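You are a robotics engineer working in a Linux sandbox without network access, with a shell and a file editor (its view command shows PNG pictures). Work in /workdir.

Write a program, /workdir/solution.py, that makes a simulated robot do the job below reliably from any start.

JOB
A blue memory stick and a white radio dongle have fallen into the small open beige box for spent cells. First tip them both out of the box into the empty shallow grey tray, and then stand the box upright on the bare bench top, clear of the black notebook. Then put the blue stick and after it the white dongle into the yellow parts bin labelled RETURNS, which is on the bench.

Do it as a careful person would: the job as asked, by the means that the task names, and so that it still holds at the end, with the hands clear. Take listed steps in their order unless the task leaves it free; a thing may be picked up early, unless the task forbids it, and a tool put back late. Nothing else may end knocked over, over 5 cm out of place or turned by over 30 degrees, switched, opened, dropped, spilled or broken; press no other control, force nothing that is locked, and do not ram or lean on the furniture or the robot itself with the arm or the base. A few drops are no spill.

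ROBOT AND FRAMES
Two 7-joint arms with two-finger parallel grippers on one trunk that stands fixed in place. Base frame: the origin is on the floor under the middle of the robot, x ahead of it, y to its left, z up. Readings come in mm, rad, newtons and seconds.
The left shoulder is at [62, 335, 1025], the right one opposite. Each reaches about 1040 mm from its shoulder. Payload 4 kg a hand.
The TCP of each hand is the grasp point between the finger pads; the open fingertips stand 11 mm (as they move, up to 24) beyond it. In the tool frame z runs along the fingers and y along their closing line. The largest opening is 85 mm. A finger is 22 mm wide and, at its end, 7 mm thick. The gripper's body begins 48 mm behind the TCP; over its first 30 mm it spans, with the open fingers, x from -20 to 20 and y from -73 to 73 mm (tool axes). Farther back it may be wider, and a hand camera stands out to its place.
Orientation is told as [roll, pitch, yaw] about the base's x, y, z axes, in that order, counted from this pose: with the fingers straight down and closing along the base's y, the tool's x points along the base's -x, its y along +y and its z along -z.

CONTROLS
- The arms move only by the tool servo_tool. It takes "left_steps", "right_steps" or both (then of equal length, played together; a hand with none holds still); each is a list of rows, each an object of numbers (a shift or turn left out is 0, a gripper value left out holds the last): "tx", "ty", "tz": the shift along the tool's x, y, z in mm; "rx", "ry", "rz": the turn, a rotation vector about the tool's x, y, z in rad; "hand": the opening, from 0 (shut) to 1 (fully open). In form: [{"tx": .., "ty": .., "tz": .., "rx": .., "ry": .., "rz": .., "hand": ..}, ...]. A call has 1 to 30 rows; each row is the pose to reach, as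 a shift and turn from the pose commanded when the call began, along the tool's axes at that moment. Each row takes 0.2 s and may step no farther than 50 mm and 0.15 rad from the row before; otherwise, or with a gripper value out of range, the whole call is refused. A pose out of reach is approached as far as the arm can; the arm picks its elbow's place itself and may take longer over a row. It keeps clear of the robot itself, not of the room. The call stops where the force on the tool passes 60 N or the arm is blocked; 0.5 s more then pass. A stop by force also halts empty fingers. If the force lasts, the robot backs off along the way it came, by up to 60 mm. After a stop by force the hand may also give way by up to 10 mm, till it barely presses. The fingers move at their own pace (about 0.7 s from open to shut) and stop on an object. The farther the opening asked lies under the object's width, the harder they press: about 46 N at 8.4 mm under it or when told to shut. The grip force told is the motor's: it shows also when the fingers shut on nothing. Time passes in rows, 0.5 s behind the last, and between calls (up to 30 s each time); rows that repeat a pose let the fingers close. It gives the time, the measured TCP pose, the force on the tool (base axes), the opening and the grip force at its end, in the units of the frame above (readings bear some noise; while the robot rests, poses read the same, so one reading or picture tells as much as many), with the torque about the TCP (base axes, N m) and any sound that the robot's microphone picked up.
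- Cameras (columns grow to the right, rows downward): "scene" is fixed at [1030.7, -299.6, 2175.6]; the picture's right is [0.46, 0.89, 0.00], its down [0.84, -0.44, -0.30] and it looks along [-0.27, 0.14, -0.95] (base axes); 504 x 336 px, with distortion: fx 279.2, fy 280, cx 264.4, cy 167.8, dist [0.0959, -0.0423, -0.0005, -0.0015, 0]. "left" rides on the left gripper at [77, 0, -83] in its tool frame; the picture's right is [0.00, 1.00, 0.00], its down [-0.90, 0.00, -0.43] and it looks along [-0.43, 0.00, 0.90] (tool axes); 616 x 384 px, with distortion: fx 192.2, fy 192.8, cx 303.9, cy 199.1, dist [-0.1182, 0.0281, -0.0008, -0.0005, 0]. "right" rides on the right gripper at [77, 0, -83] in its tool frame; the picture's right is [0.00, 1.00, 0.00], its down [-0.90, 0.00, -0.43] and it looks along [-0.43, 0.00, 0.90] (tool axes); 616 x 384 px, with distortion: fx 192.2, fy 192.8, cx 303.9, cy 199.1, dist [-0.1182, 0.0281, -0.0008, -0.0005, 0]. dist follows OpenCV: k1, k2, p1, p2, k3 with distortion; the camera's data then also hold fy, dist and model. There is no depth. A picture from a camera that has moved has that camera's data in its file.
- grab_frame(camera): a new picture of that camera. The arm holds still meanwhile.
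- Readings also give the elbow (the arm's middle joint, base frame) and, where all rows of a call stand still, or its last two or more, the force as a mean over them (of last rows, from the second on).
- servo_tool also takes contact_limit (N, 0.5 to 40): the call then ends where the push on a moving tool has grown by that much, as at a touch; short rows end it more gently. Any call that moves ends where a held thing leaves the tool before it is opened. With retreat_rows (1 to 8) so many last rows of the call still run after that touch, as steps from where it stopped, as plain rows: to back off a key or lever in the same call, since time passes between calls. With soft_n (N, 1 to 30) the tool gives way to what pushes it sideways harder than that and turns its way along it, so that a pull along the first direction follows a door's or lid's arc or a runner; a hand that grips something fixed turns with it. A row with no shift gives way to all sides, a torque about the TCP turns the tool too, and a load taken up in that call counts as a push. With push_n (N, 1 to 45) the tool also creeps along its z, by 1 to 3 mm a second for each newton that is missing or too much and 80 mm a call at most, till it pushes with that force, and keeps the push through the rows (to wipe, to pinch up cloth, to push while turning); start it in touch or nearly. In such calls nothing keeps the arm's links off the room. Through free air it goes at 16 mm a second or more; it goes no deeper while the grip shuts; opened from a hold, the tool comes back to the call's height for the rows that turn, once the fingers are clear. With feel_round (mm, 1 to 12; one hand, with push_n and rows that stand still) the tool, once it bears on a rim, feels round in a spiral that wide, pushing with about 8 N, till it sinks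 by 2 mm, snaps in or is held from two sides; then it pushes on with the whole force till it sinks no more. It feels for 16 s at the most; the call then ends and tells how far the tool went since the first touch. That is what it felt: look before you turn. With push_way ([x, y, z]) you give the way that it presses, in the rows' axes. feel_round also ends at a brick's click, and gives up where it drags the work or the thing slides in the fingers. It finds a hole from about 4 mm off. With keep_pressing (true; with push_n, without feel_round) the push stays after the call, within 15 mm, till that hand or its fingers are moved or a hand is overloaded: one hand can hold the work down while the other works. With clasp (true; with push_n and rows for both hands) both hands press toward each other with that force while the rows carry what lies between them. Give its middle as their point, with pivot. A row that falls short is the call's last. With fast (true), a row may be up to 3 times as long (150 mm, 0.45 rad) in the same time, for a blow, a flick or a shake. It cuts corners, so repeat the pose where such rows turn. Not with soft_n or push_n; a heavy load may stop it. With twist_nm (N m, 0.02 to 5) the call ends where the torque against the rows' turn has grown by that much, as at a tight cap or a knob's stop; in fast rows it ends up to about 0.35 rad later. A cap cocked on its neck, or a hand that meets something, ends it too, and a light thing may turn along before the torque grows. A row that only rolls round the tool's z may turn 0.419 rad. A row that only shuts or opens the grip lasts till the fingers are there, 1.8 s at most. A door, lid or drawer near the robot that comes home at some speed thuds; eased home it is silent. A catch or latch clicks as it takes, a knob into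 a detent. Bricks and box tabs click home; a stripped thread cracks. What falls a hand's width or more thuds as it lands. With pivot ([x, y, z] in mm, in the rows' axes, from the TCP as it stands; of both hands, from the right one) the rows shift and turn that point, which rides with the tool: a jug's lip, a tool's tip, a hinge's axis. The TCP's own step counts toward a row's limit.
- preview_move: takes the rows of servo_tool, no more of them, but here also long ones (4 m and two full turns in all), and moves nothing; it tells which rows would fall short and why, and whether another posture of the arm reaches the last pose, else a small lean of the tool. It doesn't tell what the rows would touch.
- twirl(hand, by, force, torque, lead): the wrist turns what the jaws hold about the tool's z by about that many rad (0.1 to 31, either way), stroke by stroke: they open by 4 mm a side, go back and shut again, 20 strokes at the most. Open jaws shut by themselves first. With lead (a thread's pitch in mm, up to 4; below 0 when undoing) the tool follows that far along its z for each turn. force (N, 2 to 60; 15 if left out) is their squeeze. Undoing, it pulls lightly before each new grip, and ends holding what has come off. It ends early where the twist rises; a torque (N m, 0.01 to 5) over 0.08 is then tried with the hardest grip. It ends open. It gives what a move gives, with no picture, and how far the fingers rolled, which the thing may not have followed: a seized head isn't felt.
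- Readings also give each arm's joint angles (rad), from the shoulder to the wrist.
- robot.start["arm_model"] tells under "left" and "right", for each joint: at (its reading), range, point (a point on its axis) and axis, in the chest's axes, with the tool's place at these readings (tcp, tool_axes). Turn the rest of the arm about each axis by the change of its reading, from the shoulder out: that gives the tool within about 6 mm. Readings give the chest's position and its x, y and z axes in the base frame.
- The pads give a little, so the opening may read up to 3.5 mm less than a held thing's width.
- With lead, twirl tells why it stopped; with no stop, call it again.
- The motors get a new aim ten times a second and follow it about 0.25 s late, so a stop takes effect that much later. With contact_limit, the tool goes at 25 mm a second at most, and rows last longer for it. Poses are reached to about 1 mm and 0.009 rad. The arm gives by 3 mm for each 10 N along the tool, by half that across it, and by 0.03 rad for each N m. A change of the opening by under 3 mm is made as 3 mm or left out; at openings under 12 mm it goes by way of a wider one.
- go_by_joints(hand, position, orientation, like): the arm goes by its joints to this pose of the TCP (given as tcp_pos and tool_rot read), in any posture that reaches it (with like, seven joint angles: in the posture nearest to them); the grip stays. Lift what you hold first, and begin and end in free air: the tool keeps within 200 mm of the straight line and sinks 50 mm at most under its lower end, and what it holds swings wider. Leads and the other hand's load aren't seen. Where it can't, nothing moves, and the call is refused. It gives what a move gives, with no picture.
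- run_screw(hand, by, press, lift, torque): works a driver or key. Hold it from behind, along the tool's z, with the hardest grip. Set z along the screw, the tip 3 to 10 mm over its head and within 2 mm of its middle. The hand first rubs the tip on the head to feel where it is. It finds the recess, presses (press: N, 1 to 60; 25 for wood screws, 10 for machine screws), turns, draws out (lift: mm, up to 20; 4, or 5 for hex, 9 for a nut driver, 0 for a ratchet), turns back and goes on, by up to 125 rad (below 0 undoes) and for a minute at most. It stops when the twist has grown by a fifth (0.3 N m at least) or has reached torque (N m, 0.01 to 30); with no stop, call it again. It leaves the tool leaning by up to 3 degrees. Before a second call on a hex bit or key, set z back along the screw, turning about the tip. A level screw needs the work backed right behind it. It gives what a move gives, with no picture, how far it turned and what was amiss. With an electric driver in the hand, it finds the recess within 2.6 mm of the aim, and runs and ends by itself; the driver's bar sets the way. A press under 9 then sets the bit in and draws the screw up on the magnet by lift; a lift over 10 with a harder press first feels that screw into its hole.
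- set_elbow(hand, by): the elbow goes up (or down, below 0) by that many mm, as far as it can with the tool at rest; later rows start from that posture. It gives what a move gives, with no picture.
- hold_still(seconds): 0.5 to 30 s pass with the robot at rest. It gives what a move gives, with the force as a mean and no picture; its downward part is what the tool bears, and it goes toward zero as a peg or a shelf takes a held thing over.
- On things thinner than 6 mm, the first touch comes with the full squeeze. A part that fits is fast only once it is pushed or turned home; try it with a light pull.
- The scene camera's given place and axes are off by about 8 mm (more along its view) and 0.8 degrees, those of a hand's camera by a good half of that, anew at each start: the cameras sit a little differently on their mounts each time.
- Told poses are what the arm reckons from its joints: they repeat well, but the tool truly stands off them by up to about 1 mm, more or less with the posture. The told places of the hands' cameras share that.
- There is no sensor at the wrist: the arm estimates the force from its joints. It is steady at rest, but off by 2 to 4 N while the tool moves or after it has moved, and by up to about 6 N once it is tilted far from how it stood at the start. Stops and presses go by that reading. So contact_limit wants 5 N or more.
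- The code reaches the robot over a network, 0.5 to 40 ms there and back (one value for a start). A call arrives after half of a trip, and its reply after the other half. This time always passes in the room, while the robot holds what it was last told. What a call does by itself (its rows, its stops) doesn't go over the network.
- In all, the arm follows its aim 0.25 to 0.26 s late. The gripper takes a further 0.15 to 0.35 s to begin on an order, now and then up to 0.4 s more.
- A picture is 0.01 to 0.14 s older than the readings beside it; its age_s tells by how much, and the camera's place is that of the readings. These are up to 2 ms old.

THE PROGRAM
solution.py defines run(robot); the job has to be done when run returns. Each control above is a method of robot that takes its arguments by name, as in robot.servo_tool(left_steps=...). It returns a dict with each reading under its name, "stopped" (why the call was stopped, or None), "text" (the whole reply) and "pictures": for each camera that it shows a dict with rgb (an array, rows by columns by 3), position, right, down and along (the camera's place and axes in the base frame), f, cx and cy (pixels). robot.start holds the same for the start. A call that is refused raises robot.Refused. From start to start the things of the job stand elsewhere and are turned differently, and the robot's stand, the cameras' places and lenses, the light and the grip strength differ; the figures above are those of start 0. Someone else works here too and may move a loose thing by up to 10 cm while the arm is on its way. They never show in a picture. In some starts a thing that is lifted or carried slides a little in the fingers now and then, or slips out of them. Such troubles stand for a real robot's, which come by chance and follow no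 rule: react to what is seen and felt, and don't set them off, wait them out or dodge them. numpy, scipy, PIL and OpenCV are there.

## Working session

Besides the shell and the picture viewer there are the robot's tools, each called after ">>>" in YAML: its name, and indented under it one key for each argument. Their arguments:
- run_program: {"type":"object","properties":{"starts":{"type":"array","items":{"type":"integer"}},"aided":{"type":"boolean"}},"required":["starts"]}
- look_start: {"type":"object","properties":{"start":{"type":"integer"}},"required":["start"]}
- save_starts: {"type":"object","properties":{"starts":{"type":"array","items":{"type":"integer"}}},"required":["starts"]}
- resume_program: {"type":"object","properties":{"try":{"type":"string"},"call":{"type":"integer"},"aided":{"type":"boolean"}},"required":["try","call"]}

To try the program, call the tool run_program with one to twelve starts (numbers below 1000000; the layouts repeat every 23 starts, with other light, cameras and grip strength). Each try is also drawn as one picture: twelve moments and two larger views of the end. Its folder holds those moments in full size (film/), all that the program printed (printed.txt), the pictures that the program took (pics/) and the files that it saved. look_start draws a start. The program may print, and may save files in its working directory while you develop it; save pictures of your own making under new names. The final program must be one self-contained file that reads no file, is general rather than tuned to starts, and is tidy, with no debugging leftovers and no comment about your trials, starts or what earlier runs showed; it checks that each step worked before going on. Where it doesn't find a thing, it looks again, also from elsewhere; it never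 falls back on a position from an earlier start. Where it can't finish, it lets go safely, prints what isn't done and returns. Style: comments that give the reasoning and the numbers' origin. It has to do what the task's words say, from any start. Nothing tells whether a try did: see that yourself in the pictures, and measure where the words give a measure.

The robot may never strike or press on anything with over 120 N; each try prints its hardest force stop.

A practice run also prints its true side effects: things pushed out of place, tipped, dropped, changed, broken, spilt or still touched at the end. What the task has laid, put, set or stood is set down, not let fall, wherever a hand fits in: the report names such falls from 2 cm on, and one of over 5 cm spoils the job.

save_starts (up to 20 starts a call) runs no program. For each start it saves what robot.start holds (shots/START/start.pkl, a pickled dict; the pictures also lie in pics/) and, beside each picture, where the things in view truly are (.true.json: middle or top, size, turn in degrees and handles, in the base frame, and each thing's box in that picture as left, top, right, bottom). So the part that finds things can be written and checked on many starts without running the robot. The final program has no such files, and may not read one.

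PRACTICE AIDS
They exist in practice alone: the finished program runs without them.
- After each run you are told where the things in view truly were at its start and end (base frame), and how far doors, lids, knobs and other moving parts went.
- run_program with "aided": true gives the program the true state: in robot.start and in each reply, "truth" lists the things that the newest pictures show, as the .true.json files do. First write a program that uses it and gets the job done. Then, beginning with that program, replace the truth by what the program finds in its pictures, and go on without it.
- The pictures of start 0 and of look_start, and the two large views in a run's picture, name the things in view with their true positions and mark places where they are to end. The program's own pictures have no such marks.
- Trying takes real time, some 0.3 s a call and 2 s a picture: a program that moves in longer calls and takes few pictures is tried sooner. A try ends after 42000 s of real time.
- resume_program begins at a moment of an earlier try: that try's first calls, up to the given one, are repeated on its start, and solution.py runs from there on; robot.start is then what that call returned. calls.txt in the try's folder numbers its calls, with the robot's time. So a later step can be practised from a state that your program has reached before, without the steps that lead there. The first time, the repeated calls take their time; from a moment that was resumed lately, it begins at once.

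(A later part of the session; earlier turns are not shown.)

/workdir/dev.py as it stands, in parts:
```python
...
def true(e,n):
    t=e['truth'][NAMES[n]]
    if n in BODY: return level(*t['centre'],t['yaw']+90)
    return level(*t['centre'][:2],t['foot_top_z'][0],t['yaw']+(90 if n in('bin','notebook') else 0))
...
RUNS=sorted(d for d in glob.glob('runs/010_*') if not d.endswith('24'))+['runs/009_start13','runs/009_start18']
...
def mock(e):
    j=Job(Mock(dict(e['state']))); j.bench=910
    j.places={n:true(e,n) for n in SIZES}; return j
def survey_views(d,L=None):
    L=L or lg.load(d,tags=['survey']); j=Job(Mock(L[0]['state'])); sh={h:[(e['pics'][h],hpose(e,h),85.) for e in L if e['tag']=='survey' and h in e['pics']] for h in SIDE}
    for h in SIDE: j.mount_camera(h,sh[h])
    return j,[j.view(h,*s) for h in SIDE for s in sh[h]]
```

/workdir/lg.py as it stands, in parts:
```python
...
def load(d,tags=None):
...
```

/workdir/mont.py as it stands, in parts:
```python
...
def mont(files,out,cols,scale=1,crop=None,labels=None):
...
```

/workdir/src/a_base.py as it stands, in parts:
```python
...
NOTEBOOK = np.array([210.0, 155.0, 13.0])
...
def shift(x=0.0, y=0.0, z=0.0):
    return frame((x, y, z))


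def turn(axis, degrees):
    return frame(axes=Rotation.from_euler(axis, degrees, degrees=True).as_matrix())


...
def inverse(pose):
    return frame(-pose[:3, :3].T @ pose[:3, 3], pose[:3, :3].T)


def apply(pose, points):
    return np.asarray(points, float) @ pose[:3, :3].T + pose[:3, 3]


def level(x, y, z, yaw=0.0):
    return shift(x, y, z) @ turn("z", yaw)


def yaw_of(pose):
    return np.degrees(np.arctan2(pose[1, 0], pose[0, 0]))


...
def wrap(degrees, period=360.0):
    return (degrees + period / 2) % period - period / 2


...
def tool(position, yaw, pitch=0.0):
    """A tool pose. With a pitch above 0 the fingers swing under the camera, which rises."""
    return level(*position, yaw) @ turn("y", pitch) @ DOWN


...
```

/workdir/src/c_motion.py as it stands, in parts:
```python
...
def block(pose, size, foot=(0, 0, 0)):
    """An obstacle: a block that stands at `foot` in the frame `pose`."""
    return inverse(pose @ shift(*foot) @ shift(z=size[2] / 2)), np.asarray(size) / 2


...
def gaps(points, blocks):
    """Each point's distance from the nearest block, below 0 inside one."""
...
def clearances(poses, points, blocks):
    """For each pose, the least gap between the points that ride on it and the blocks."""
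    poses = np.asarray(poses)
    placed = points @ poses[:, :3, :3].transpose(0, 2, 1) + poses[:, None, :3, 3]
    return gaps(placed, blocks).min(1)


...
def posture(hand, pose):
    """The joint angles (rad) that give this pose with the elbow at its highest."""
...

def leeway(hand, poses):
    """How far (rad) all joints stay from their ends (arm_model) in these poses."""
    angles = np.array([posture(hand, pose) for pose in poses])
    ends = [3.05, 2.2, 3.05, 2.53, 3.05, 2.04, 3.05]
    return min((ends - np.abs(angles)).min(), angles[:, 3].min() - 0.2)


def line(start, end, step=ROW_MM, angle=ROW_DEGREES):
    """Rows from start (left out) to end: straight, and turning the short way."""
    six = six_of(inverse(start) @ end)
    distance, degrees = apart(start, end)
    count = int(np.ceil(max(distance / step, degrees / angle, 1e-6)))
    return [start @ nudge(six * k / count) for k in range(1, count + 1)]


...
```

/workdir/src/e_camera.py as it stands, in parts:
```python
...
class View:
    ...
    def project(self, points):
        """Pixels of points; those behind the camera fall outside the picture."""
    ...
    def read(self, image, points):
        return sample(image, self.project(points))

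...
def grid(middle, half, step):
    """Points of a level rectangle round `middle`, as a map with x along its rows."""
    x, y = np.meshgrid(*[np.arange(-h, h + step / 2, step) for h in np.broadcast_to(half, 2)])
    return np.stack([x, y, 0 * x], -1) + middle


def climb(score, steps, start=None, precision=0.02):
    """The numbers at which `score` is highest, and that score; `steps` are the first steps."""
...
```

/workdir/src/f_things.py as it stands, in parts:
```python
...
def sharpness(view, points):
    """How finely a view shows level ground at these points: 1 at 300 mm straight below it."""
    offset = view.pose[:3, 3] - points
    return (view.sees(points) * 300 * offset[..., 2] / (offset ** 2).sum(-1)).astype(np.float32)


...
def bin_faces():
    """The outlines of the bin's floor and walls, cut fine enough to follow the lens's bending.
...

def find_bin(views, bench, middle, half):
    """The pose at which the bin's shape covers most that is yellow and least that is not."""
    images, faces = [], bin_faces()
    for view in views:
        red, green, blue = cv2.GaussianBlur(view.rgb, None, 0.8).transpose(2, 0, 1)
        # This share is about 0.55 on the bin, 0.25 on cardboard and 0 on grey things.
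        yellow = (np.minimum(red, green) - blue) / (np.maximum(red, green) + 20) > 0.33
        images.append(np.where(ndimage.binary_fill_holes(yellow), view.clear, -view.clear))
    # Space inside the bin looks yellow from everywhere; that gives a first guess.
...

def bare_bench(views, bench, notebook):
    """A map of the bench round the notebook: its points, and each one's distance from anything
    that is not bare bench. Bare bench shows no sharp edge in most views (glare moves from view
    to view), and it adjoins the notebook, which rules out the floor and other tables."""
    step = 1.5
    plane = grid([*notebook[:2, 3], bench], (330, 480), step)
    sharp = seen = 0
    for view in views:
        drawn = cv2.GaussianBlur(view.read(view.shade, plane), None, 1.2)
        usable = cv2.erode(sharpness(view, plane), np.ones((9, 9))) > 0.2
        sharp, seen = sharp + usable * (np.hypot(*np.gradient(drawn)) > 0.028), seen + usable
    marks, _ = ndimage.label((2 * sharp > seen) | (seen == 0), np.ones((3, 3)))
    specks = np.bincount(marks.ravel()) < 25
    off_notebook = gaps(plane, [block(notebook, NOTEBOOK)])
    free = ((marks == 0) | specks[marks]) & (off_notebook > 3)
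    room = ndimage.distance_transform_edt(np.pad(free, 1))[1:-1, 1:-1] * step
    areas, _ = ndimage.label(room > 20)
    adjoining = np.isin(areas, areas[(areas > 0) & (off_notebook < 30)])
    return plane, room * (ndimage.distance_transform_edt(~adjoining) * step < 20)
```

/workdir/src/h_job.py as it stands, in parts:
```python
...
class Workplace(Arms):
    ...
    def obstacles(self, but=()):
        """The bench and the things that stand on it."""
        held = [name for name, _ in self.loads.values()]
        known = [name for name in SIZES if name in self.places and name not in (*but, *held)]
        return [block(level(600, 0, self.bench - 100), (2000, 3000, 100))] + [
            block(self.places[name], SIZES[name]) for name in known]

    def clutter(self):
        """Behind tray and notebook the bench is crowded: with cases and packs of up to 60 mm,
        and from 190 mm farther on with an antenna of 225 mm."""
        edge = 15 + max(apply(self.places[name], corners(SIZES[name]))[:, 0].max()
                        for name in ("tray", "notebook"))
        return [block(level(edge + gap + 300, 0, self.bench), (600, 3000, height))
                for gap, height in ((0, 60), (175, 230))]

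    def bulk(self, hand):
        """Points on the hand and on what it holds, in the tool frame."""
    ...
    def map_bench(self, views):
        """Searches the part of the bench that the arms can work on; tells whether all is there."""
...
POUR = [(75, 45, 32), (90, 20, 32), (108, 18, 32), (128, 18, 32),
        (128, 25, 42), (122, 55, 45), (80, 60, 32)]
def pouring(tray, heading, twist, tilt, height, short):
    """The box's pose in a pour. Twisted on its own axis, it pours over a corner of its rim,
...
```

```bash
cd /workdir && cat runs/011_start26/calls.txt | tail -22 | cut -c1-200; python3 - <<'E'
from dev import *
ims=[]
for d in ('runs/011_start26','runs/011_start33'):
    j,V=survey_views(d); j.map_bench(V); plane,room=j.bare
    num=0;den=1e-6
    for v in V:
        w=sharpness(v,plane)**3; num=num+v.read(v.rgb,plane)*w[...,None]; den=den+w
    im=np.clip(num/den[...,None]*1.5,0,255).astype(np.uint8)[...,::-1].copy()
    im[room<=0]//=2
    for r,c in ((1,(0,0,255)),(60,(0,255,0)),(80,(255,255,0))): cv2.drawContours(im,cv2.findContours((room>r).astype(np.uint8),cv2.RETR_LIST,cv2.CHAIN_APPROX_NONE)[0],-1,c,1)
    ims.append(im.transpose(1,0,2)[::-1,::-1].copy())
mont.mont(ims,'m1.png',2,1.3)
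E
```

```text
50 97.6 s grab_frame
51 99.1 s servo_tool
52 101.8 s go_by_joints
53 101.8 s preview_move
54 107.8 s servo_tool
55 109.3 s servo_tool
56 121.3 s go_by_joints
57 121.5 s preview_move
58 127.4 s servo_tool
59 128.9 s servo_tool
60 141.0 s go_by_joints
61 141.1 s preview_move
62 147.0 s servo_tool
63 148.5 s servo_tool
64 160.6 s go_by_joints
65 160.7 s preview_move
66 166.6 s servo_tool
67 168.1 s servo_tool
68 180.2 s go_by_joints
69 180.2 s grab_frame
70 180.2 s grab_frame
71 180.3 s grab_frame
```

View /workdir/m1.png

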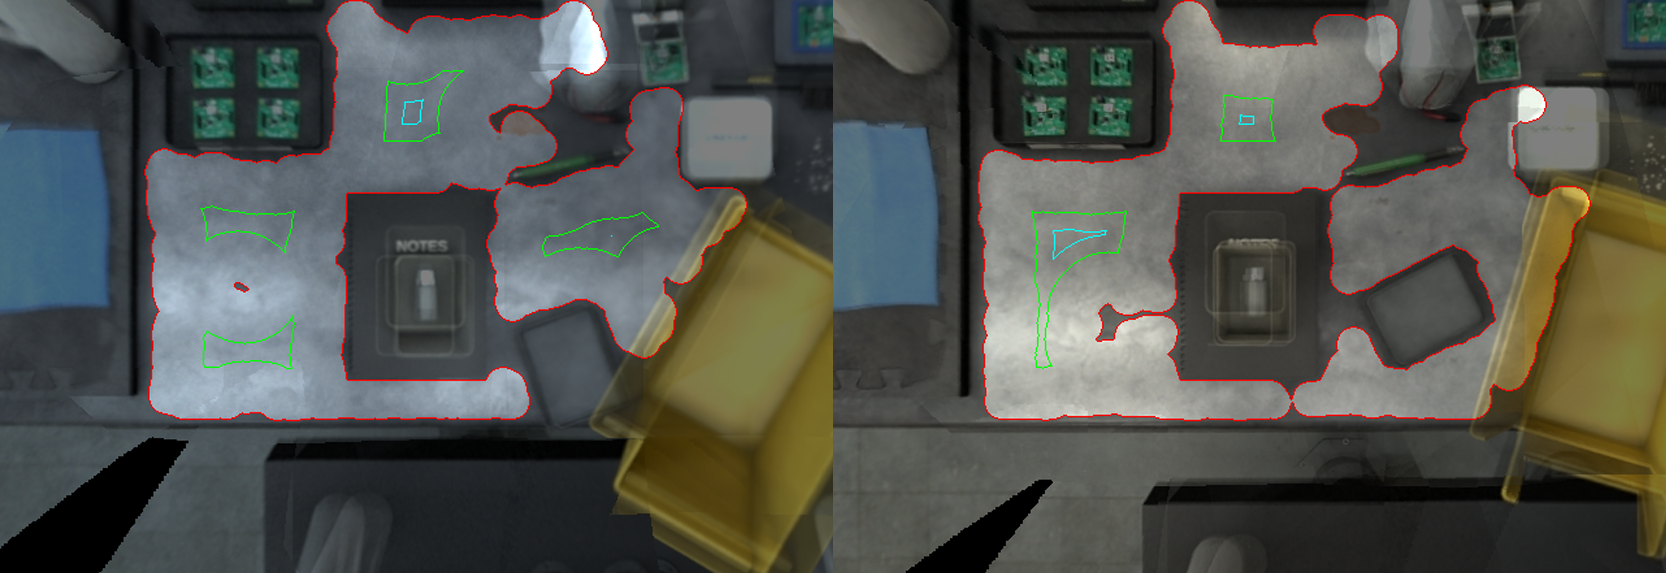

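```bash
cd /workdir && cat >> dev.py <<'E'
import json
def layout(s):
    S=pickle.load(open(f'shots/{s}/start.pkl','rb')); T={}
    for f in glob.glob(f'shots/{s}/**/*.true.json',recursive=True):
        x=json.load(open(f)); x=x if isinstance(x,list) else x['things']
        T.update({t['name']:t for t in x})
    return dict(state={k:v for k,v in S.items() if k!='pictures'},truth=T)
E
python3 - <<'E'
from dev import *
for s in range(23):
    e=layout(s)
    try: j=mock(e)
    except KeyError as k:
        try: e=layout(s+23); j=mock(e)
        except Exception: print(s,'missing',k); continue
    b=j.places['box']
    for pitch in (-50,-46,-42):
        g=b@tool((-14,0,38),0,pitch)
        if leeway('left',[g,shift(z=25)@g@shift(z=-55)])>0.06: break
    grip=tool((-14,0,38),0,pitch); j.loads['left']=('box',inverse(grip)); j.readings['left_grip_width']=70
    pts=j.bulk('left'); bl=j.obstacles(['tray'])[1:]+j.clutter(); o=''; t=j.places['tray']
    for tw in (-38,-22,22,38):
        ok=[]
        for h in range(0,360,10):
            P=[pouring(t,h,tw,*st)@grip for st in POUR]
            if leeway('left',P)>0.1 and clearances(P,pts,bl).min()>10: ok.append(h)
        o+=f' |{tw}: '+','.join(str(h//10) for h in ok)
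    print(s,t[:2,3],int(yaw_of(t)%180),j.places['bin'][:2,3],pitch,o)
E
```

```text
0 [615.  14.] 122 [ 545. -317.] -50  |-38: 5 |-22: 5,6,7,8,9 |22: 10,11,12,13,14 |38: 12,25
1 [519.  90.] 167 [ 493. -298.] -50  |-38: 15,16,17,18,19,20 |-22: 4,5,6,7,16,17,18,19,20,21,22 |22: 8,9,10,11,12,13,14,23,24 |38: 10,11,12,13,14,15
2 [560. -24.] 140 [ 553. -261.] -50  |-38:  |-22:  |22: 15 |38: 25
3 [398.  31.] 19 [ 428. -172.] -46  |-38:  |-22:  |22:  |38: 
4 [530.  83.] 81 [ 489. -125.] -50  |-38: 15 |-22: 4,5,6,7,16,17 |22: 8,9,10,11,12,13,14 |38: 11,12,13,14,15,16
5 [578. -31.] 166 [ 460. -375.] -50  |-38: 9,10 |-22: 6,7,8 |22: 10,11,12,13 |38: 
6 [530. -42.] 95 [ 441. -273.] -46  |-38: 10 |-22: 7 |22: 10,11,12 |38: 
7 [511.   2.] 35 [ 446. -203.] -42  |-38: 10 |-22: 7 |22: 10,11,12,13,14 |38: 
8 [ 425. -103.] 131 [ 441. -365.] -46  |-38: 8,9,14,15,16,17,18,19 |-22: 5,6,13,14,15,16,17,18,19,20 |22: 8,9,10,11,12,13,20,21,22,23 |38: 10,11,12,13,14,17
9 [412. -52.] 61 [ 446. -484.] -50  |-38: 13,14,15,16,17,18,19 |-22: 2,3,4,5,14,15,16,17,18,19,20,21 |22: 6,7,8,9,10,11,12,21,22,23,24 |38: 10,11,12,13
10 [513.  59.] 117 [ 480. -159.] -50  |-38: 15,16 |-22: 4,5,6,7,16,17,18,19 |22: 7,8,9,10,11,12,13,14 |38: 11,12,13,14,15
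11 [508.  47.] 149 [ 499. -203.] -46  |-38:  |-22: 7 |22: 10,11,12,13,14 |38: 12,13
12 [576. -18.] 117 [ 546. -385.] -50  |-38: 5,10,13,14,15,16,17,18 |-22: 4,5,6,7,8,14,15,16,17,18,19,20,21 |22: 8,9,10,11,12,13,14,15,17,21,22,23,24,25 |38: 11,12,13,14,15,16,19,24,25,26
13 [469. -36.] 59 [ 470. -453.] -50  |-38: 13,14,15,16,17,18,19,20 |-22: 3,4,5,6,14,15,16,17,18,19,20,21 |22: 6,7,8,9,10,11,12,13,21,22,23,24 |38: 11,12,13,14,15
14 [560.  38.] 155 [ 515. -348.] -50  |-38: 10,13,14,15,16,17,18,19,20 |-22: 4,5,6,7,8,14,15,16,17,18,19,20,21 |22: 8,9,10,11,12,13,14,15,16,22,23,24,25 |38: 11,12,13,14,15,16,17
15 [541. -50.] 61 [ 512. -297.] -50  |-38: 12,13,14,15,16,17 |-22: 4,5,6,7,8,16,17,18,19 |22: 7,8,9,10,11,12,13,14,15,23 |38: 11,12,13,14,15,16,24
16 [501.  -3.] 37 [ 448. -234.] -50  |-38:  |-22: 18 |22: 11,12,13,14 |38: 11,12,13,14,15
17 [ 424. -144.] 125 [ 482. -441.] -46  |-38: 8,11,12,13,14,15,16,17,18 |-22: 5,6,12,13,14,15,16,17,18,19,20 |22: 8,9,10,11,12,13,15,20,21,22,23 |38: 10,11,12,13,14,17,23
18 [505. -68.] 134 [ 422. -313.] -42  |-38: 10,12 |-22: 7,18,19 |22: 10,11,12,13,14 |38: 18
19 [ 491. -142.] 104 [ 474. -437.] -50  |-38: 4,8,9,11,12,13,14,15,16 |-22: 3,4,5,6,7,13,14,15,16,17,18 |22: 8,9,10,11,12,13,14,19,20,21,22,23 |38: 10,11,12,13,14,15,17,23,24
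20 [411. -16.] 88 [ 477. -352.] -50  |-38: 14,15,16,17,18,19,20 |-22: 3,4,5,15,16,17,18,19,20,21 |22: 6,7,8,9,10,11,12,22,23,24 |38: 9,10,11,12,13
21 [554.  29.] 105 [ 447. -179.] -50  |-38:  |-22:  |22: 13,14,15 |38: 12,13,14
22 [489. -35.] 27 [ 470. -283.] -50  |-38: 13,14,15,16,17 |-22: 3,4,6,7,13,14,15,16,17,18,19,20 |22: 7,8,9,11,12,13,14,21,22,23 |38: 10,11,12,13,14,15
```

```bash
cd /workdir && python3 - <<'E'
from dev import *
for s,pitch in ((2,-50),(3,-46),(7,-42),(18,-42)):
    e=layout(s); j=mock(e)
    grip=tool((-14,0,38),0,pitch); j.loads['left']=('box',inverse(grip)); j.readings['left_grip_width']=70
    pts=j.bulk('left'); bl=j.obstacles(['tray'])+j.clutter()[:1]; t=j.places['tray']; print('layout',s)
    for tw in (0,22,38):
        for h in range(80,181,20):
            P=[pouring(t,h,tw,*st)@grip for st in POUR]; o=''
            for nm,b in zip(('bench','bin','nb','clut'),bl):
                G=np.array([gaps(apply(p,pts),[b]) for p in P]); k,i=np.unravel_index(G.argmin(),G.shape)
                if G.min()<16: o+=f' {nm}:{G.min():.0f}@{k}{pts[i].round().astype(int).tolist()}'
            A=np.array([posture('left',p) for p in P]); m=np.array([3.05,2.2,3.05,2.53,3.05,2.04,3.05])-np.abs(A); k,i=np.unravel_index(m.argmin(),m.shape)
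            print(' ',tw,h,f'j{i+1}@{k} {m.min():.2f}',o)
E
```

```text
layout 2
  0 80 j6@3 0.59  bin:5@0[39, -35, 12]
  0 100 j7@3 0.43  bin:6@0[49, 35, 1]
  0 120 j7@3 0.15  bin:6@0[49, 35, 1]
  0 140 j7@3 -0.06  clut:6@0[1, -35, 58]
  0 160 j7@3 0.05  clut:1@0[1, -35, 58]
  0 180 j7@3 0.31  clut:7@0[1, -35, 58]
  22 80 j6@0 0.23  bench:16@2[-55, -35, 31] bin:3@0[49, -35, 1] clut:13@3[-48, -28, -260]
  22 100 j6@0 0.52  bench:16@2[-55, -35, 31] bin:5@0[30, 35, 24]
  22 120 j4@3 0.62  bench:16@2[-55, -35, 31] bin:2@0[30, 35, 24]
  22 140 j4@3 0.35  bench:16@2[-55, -35, 31] bin:7@0[-9, 35, 70]
  22 160 j5@3 -0.07  bench:16@2[-55, -35, 31] clut:7@1[20, -35, 35]
  22 180 j7@5 -0.09  bench:16@2[-55, -35, 31] clut:6@0[1, -21, 58]
  38 80 j6@0 -0.11  bench:15@2[-55, -35, 31] bin:2@0[49, -35, 1] clut:-11@3[-48, -28, -260]
  38 100 j6@0 0.19  bench:15@2[-55, -35, 31] bin:7@0[30, 35, 24] clut:-7@3[-48, -28, -310]
  38 120 j6@0 0.61  bench:15@2[-55, -35, 31] bin:5@0[-9, 35, 70]
  38 140 j4@3 0.52  bench:15@2[-55, -35, 31] bin:11@0[-9, 35, 70] clut:7@1[30, -35, 24]
  38 160 j4@3 0.27  bench:15@2[-55, -35, 31] clut:4@1[20, -35, 35]
  38 180 j5@2 0.03  bench:15@2[-55, -35, 31] clut:6@0[1, -21, 58]
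layout 3
  0 80 j7@3 0.22  bin:-15@0[28, 7, 26]
  0 100 j7@3 -0.06  bin:-17@0[28, 35, 26]
  0 120 j4@3 -0.15  bin:1@0[38, 35, 15]
  0 140 j4@3 -0.28  bin:15@1[14, 67, -55]
  0 160 j4@3 -0.10  bin:15@1[-14, 72, -72]
  0 180 j7@3 0.01  bin:8@2[-14, 72, -72]
  22 80 j6@3 0.39  bench:16@2[-57, -35, 27] bin:-14@0[28, -7, 26]
  22 100 j4@3 0.37  bench:16@2[-57, -35, 27] bin:-18@0[-3, 21, 58]
  22 120 j4@3 0.05  bench:16@2[-57, -35, 27] bin:-17@0[-14, 35, 69]
  22 140 j4@3 -0.23  bench:16@2[-57, -35, 27] bin:7@0[-14, 35, 69]
  22 160 j4@3 -0.27  bench:16@2[-57, -35, 27]
  22 180 j4@3 -0.03  bench:16@2[-57, -35, 27]
  38 80 j6@3 0.20  bench:15@2[-57, -35, 27] bin:-14@0[18, 7, 36] clut:-18@3[-28, -48, -350]
  38 100 j6@3 0.40  bench:15@2[-57, -35, 27] bin:-21@0[-3, 35, 58] nb:16@3[-56, -15, -113]
  38 120 j4@3 0.28  bench:15@2[-57, -35, 27] bin:-12@0[-14, 35, 69] nb:16@3[-56, -15, -105]
  38 140 j4@3 -0.05  bench:15@2[-57, -35, 27] bin:15@0[-14, 35, 69]
  38 160 j4@3 -0.30  bench:15@2[-57, -35, 27]
  38 180 j4@3 -0.23  bench:15@2[-57, -35, 27]
layout 7
  0 80 j7@3 0.46  clut:11@3[-28, -48, -310]
  0 100 j7@3 0.19 
  0 120 j7@3 -0.06 
  0 140 j7@4 -0.09  clut:5@0[-7, -35, 58]
  0 160 j7@4 -0.08  clut:-0@0[-7, -35, 58]
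  0 180 j7@3 0.09  clut:6@0[-7, -35, 58]
  22 80 j6@3 0.28  bench:16@2[-59, -35, 23] clut:-21@3[-48, -28, -310]
  22 100 j6@3 0.50  bench:16@2[-59, -35, 23]
  22 120 j7@3 0.38  bench:16@2[-59, -35, 23]
  22 140 j4@3 0.14  bench:16@2[-59, -35, 23]
  22 160 j5@2 -0.05  bench:16@2[-59, -35, 23] clut:6@1[15, -35, 38]
  22 180 j7@2 -0.03  bench:16@2[-59, -35, 23] clut:5@0[-7, -21, 58]
  38 80 j6@3 0.09  bench:13@3[-48, -28, -350] clut:-30@4[-28, -48, -310]
  38 100 j6@3 0.34  bench:13@3[-48, -28, -350] nb:4@3[-48, -28, -260] clut:-27@4[-28, -48, -350]
  38 120 j6@3 0.48  bench:13@3[-48, -28, -350] nb:2@3[-48, -28, -310]
  38 140 j4@3 0.29  bench:13@3[-48, -28, -350] nb:2@3[-48, -28, -310] clut:6@1[26, -35, 28]
  38 160 j4@3 0.08  bench:13@3[-48, -28, -350] clut:3@1[15, -35, 38]
  38 180 j4@3 0.08  bench:13@3[-48, -28, -350] clut:5@0[-7, -21, 58]
layout 18
  0 80 j7@3 0.47  clut:13@3[-28, -48, -310]
  0 100 j7@3 0.19 
  0 120 j7@3 -0.04 
  0 140 j7@3 -0.09  clut:11@0[-7, -35, 58]
  0 160 j7@3 0.00  clut:6@0[-7, -35, 58]
  0 180 j7@3 0.26  clut:12@0[-7, -35, 58]
  22 80 j6@3 0.36  bench:16@2[-59, -35, 23] clut:-21@3[-48, -28, -310]
  22 100 j6@3 0.56  bench:16@2[-59, -35, 23]
  22 120 j7@3 0.39  bench:16@2[-59, -35, 23]
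  22 140 j7@3 0.22  bench:16@2[-59, -35, 23]
  22 160 j7@1 -0.09  bench:16@2[-59, -35, 23] clut:12@1[15, -35, 38]
  22 180 j7@5 -0.09  bench:16@2[-59, -35, 23] clut:11@0[-18, 21, 68]
  38 80 j6@3 0.17  bench:13@3[-48, -28, -350] clut:-30@4[-28, -48, -310]
  38 100 j6@3 0.41  bench:13@3[-48, -28, -350] nb:2@3[-48, -28, -310] clut:-21@4[-28, -48, -350]
  38 120 j6@3 0.53  bench:13@3[-48, -28, -350] nb:0@3[-48, -28, -350]
  38 140 j4@3 0.33  bench:13@3[-48, -28, -350] nb:2@3[-48, -28, -310] clut:11@1[26, -35, 28]
  38 160 j5@3 0.02  bench:13@3[-48, -28, -350] clut:7@1[26, -35, 28]
  38 180 j4@3 0.24  bench:13@3[-48, -28, -350] clut:11@0[-7, -21, 58]
```

```bash
cd /workdir && python3 - <<'E'
from dev import *
L=lg.load('runs/011_start33')
ims=[list(e['pics'].values())[0]['rgb'][...,::-1] for e in L if e['tag'] in('watch','overbin','inbin','tray') and e['pics']]
mont.mont(ims[:9],'m1.png',3)
E
```

```text
(no output)
```

View /workdir/m1.png

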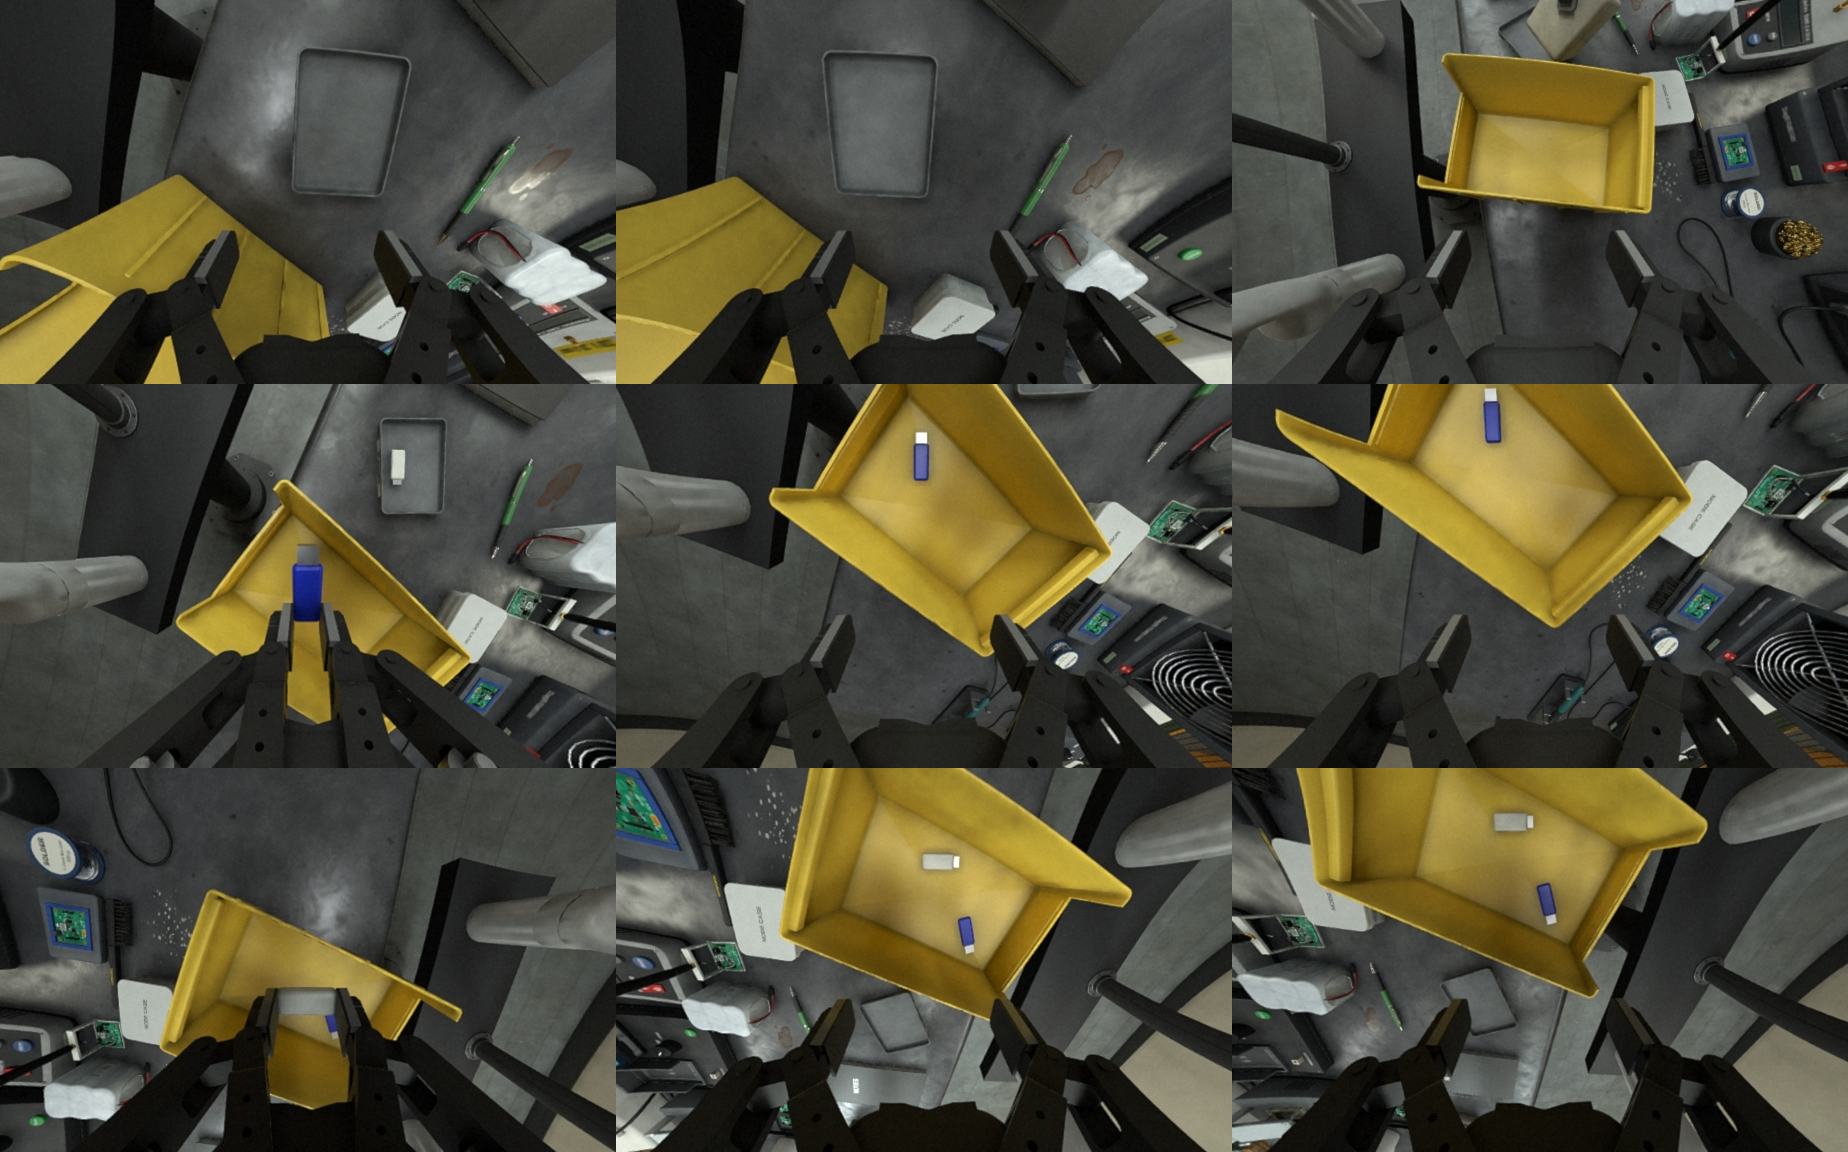

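```bash
cd /workdir && python3 - <<'E'
def sub(path,a,b,new):
    s=open(path).read(); i=s.index(a); j=s.index(b,i) if b else len(s); open(path,'w').write(s[:i]+new+s[j:])
def rep(path,old,new,n=1):
    s=open(path).read(); assert old in s,old; open(path,'w').write(s.replace(old,new) if n==0 else s.replace(old,new,n))
sub('src/c_motion.py','def leeway','def line(','''def leeway(hand, poses):
    """How far (rad) all joints stay from their ends (arm_model) in these poses. The wrist may
    bend either way; the joints before and after its bend then differ by half a turn."""
    angles = np.abs([posture(hand, pose) for pose in poses])
    rolls = angles[:, [4, 6]]
    turning = 3.05 - np.minimum(rolls.max(1), np.pi - rolls.min(1))
    return min(turning.min(), 2.04 - angles[:, 5].max(),
               2.53 - angles[:, 3].max(), angles[:, 3].min() - 0.2)


''')
F='src/f_things.py'
sub(F,'def find_bin(','def bare_bench','''def yellowness(view):
    """1 on yellow and on what yellow encloses, -1 elsewhere, and 0 where the view is blocked."""
    red, green, blue = cv2.GaussianBlur(view.rgb, None, 0.8).transpose(2, 0, 1)
    # This share is about 0.55 on the bin, 0.25 on cardboard and 0 on grey things.
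    yellow = (np.minimum(red, green) - blue) / (np.maximum(red, green) + 20) > 0.33
    return np.where(ndimage.binary_fill_holes(yellow), view.clear, -view.clear)


def fit_bin(views, guesses):
    """The pose, near one of the guesses, at which the bin's shape covers most that is yellow and
    least that is not. With it come that gain and the area covered, both in pixels."""
    images, faces = [yellowness(view) for view in views], bin_faces()

    def cover(pose):
        gain = area = 0.0
        for view, image in zip(views, images):
            mask = np.zeros(image.shape, np.uint8)
            for face in faces:
                sixteenths = (16 * view.project(apply(pose, face))).astype(np.int32)
                cv2.fillPoly(mask, [sixteenths], 1, cv2.LINE_8, 4)
            gain += cv2.countNonZero(mask) * cv2.mean(image, mask)[0]
            area += cv2.countNonZero(mask) * cv2.mean(view.clear, mask)[0]
        return gain, area

    def refined(guess):
        best, _ = climb(lambda x: cover(guess @ level(x[0], x[1], 0, x[2]))[0], [12, 12, 8], None, 0.3)
        return guess @ level(best[0], best[1], 0, best[2])

    pose = max(map(refined, guesses), key=cover)
    return pose, *cover(pose)


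def find_bin(views, bench, middle, half):
    """Space inside the bin looks yellow from everywhere; that gives a first guess of its place."""
    planes = [grid([*middle, bench + z], np.add(half, 140), 4) for z in (5, 60)]
    votes = np.array([view.read(yellowness(view), np.array(planes)) for view in views])
    blobs, count = ndimage.label(votes.sum((0, 1)) > 0.6 * np.abs(votes).sum((0, 1)) + 0.5)
    if not count:
        return None
    place = planes[0][blobs == 1 + np.argmax(np.bincount(blobs.ravel())[1:])].mean(0)
    pose, gain, area = fit_bin(views, [level(*place, yaw) for yaw in range(0, 360, 45)])
    return pose if gain > max(0.85 * area, 4000) else None


''')
sub(F,'def bare_bench',None,'''def bare_bench(views, bench, notebook):
    """A map of the bench round the notebook: its points, and each one's distance from anything
    that is not bare bench. Bare bench is even in at least a quarter of the views (the patterns of
    glare move from view to view), and it adjoins the notebook, unlike the floor or other tables."""
    step = 1.5
    plane = grid([*notebook[:2, 3], bench], (330, 480), step)
    even = seen = 0
    for view in views:
        drawn = cv2.GaussianBlur(view.read(view.shade, plane), None, 1.2)
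        usable = cv2.erode(sharpness(view, plane), np.ones((9, 9))) > 0.2
        slope = ndimage.maximum_filter(np.hypot(*np.gradient(drawn)), 3)
        even, seen = even + usable * (slope < 0.028), seen + usable
    marks, _ = ndimage.label(4 * even <= seen, np.ones((3, 3)))
    specks = np.bincount(marks.ravel()) < 60
    off_notebook = gaps(plane, [block(notebook, NOTEBOOK)])
    free = ((marks == 0) | specks[marks]) & (off_notebook > 3)
    room = ndimage.distance_transform_edt(np.pad(free, 1))[1:-1, 1:-1] * step
    areas, _ = ndimage.label(room > 20)
    adjoining = np.isin(areas, areas[(areas > 0) & (off_notebook < 30)])
    return plane, room * (ndimage.distance_transform_edt(~adjoining) * step < 20)
''')
E
cat > /tmp/bare.py <<'E'
from dev import *
import sys
ims=[]
for d in RUNS[:10]+['runs/011_start26','runs/011_start33']:
    L=lg.load(d,tags=['survey']); j,V=survey_views(d,L); t=time.time(); ok=j.map_bench(V); e=[e for e in L if e['tag']=='survey'][-1]
    print(d[-2:],ok,f'{time.time()-t:.1f}',*[f"{n} {(p-true(e,n))[:3,3].round(1)} {wrap(yaw_of(p)-yaw_of(true(e,n)),360 if n=='bin' else 180):.1f}" for n,p in j.places.items()])
    if not ok: continue
    plane,room=j.bare
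    num=0;den=1e-6
    for v in V:
        w=sharpness(v,plane)**3; num=num+v.read(v.rgb,plane)*w[...,None]; den=den+w
    im=np.clip(num/den[...,None]*1.5,0,255).astype(np.uint8)[...,::-1].copy()
    im[room<=0]//=2
    for r,c in ((1,(0,0,255)),(60,(0,255,0)),(80,(255,255,0))): cv2.drawContours(im,cv2.findContours((room>r).astype(np.uint8),cv2.RETR_LIST,cv2.CHAIN_APPROX_NONE)[0],-1,c,2)
    ims.append(im.transpose(1,0,2)[::-1,::-1].copy())
mont.mont(ims,'m1.png',4,0.7)
E
python3 - < /tmp/bare.py
```

```text
23 True 9.6 box [-1.  -0.1 -0.5] 0.1 tray [-0.1  0.4  0.8] -0.2 bin [-1.6  1.6  5. ] -0.9 notebook [-1.  -8.1  0. ] 0.0
25 True 9.4 box [-1.1  0.3 -1.1] -0.2 tray [-0.5  0.4  0.7] -0.4 bin [-0.6  0.8  8. ] 0.1 notebook [-1.1  0.3  3. ] 0.0
26 True 9.1 box [-0.1 -0.1 -0.7] -0.4 tray [0.4 1.2 2.2] -0.7 bin [ 2.6 -1.7  8. ] -0.4 notebook [-0.1 -0.1  3. ] 0.0
27 True 9.5 box [-0.5 -0.3 -0.3] 0.4 tray [0.1 0.2 1.4] -0.3 bin [-0.6  1.2  5. ] -0.7 notebook [ 1.5 -0.3  0. ] 0.0
28 True 9.5 box [-0.3 -0.  -0.4] 0.1 tray [-0.4  0.3  1.3] -0.3 bin [-0.1  2.1  8. ] -0.6 notebook [ 1.7 -0.   3. ] 0.0
29 True 8.5 box [ 0.1 -0.2  0.8] -0.1 tray [0.6 1.2 2.4] 0.5 bin [5.4 2.3 8. ] 1.1 notebook [-1.9 -0.2  3. ] 0.0
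30 True 9.2 box [-0.7 -0.3  0.1] -0.0 tray [-0.2  0.5  1.7] -0.1 bin [-1.4  1.4  8. ] 0.2 notebook [-0.7 -0.3  3. ] 0.0
31 True 9.6 box [-0.6  0.4 -0.5] 0.2 tray [-0.   0.   0.2] 0.1 bin [-1.   3.6  5. ] 0.1 notebook [-0.6  0.4  0. ] 0.0
32 True 9.5 box [-0.5  0.4 -1.3] -0.3 tray [-0.4  1.   1.5] 0.2 bin [1.4 5.  8. ] -2.6 notebook [-0.5  0.4  3. ] 0.0
33 True 9.0 box [-0.4  0.2 -1.6] 0.5 tray [-0.3  0.5  0.4] 0.0 bin [-1.4  1.   5. ] -1.2 notebook [-0.4  0.2  0. ] 0.0
26 True 9.3 box [-0.1  0.   0. ] -0.1 tray [10.9  4.4  2.4] -0.8 bin [0.7 1.6 8. ] -1.0 notebook [-0.1  0.   3. ] 0.0
33 True 9.5 box [-0.8 -0.  -1.4] -0.0 tray [-0.6  0.5  0.5] 0.2 bin [-1.1  1.1  5. ] -0.6 notebook [-0.8 -0.   0. ] 0.0
```

```bash
cd /workdir && sed -i 's/\[level(\*place, yaw) for yaw in range(0, 360, 45)\]/[level(*place[:2], bench, yaw) for yaw in range(0, 360, 45)]/' src/f_things.py && grep -n "range(0, 360, 45)" src/f_things.py
```

```text
223:    pose, gain, area = fit_bin(views, [level(*place[:2], bench, yaw) for yaw in range(0, 360, 45)])
```

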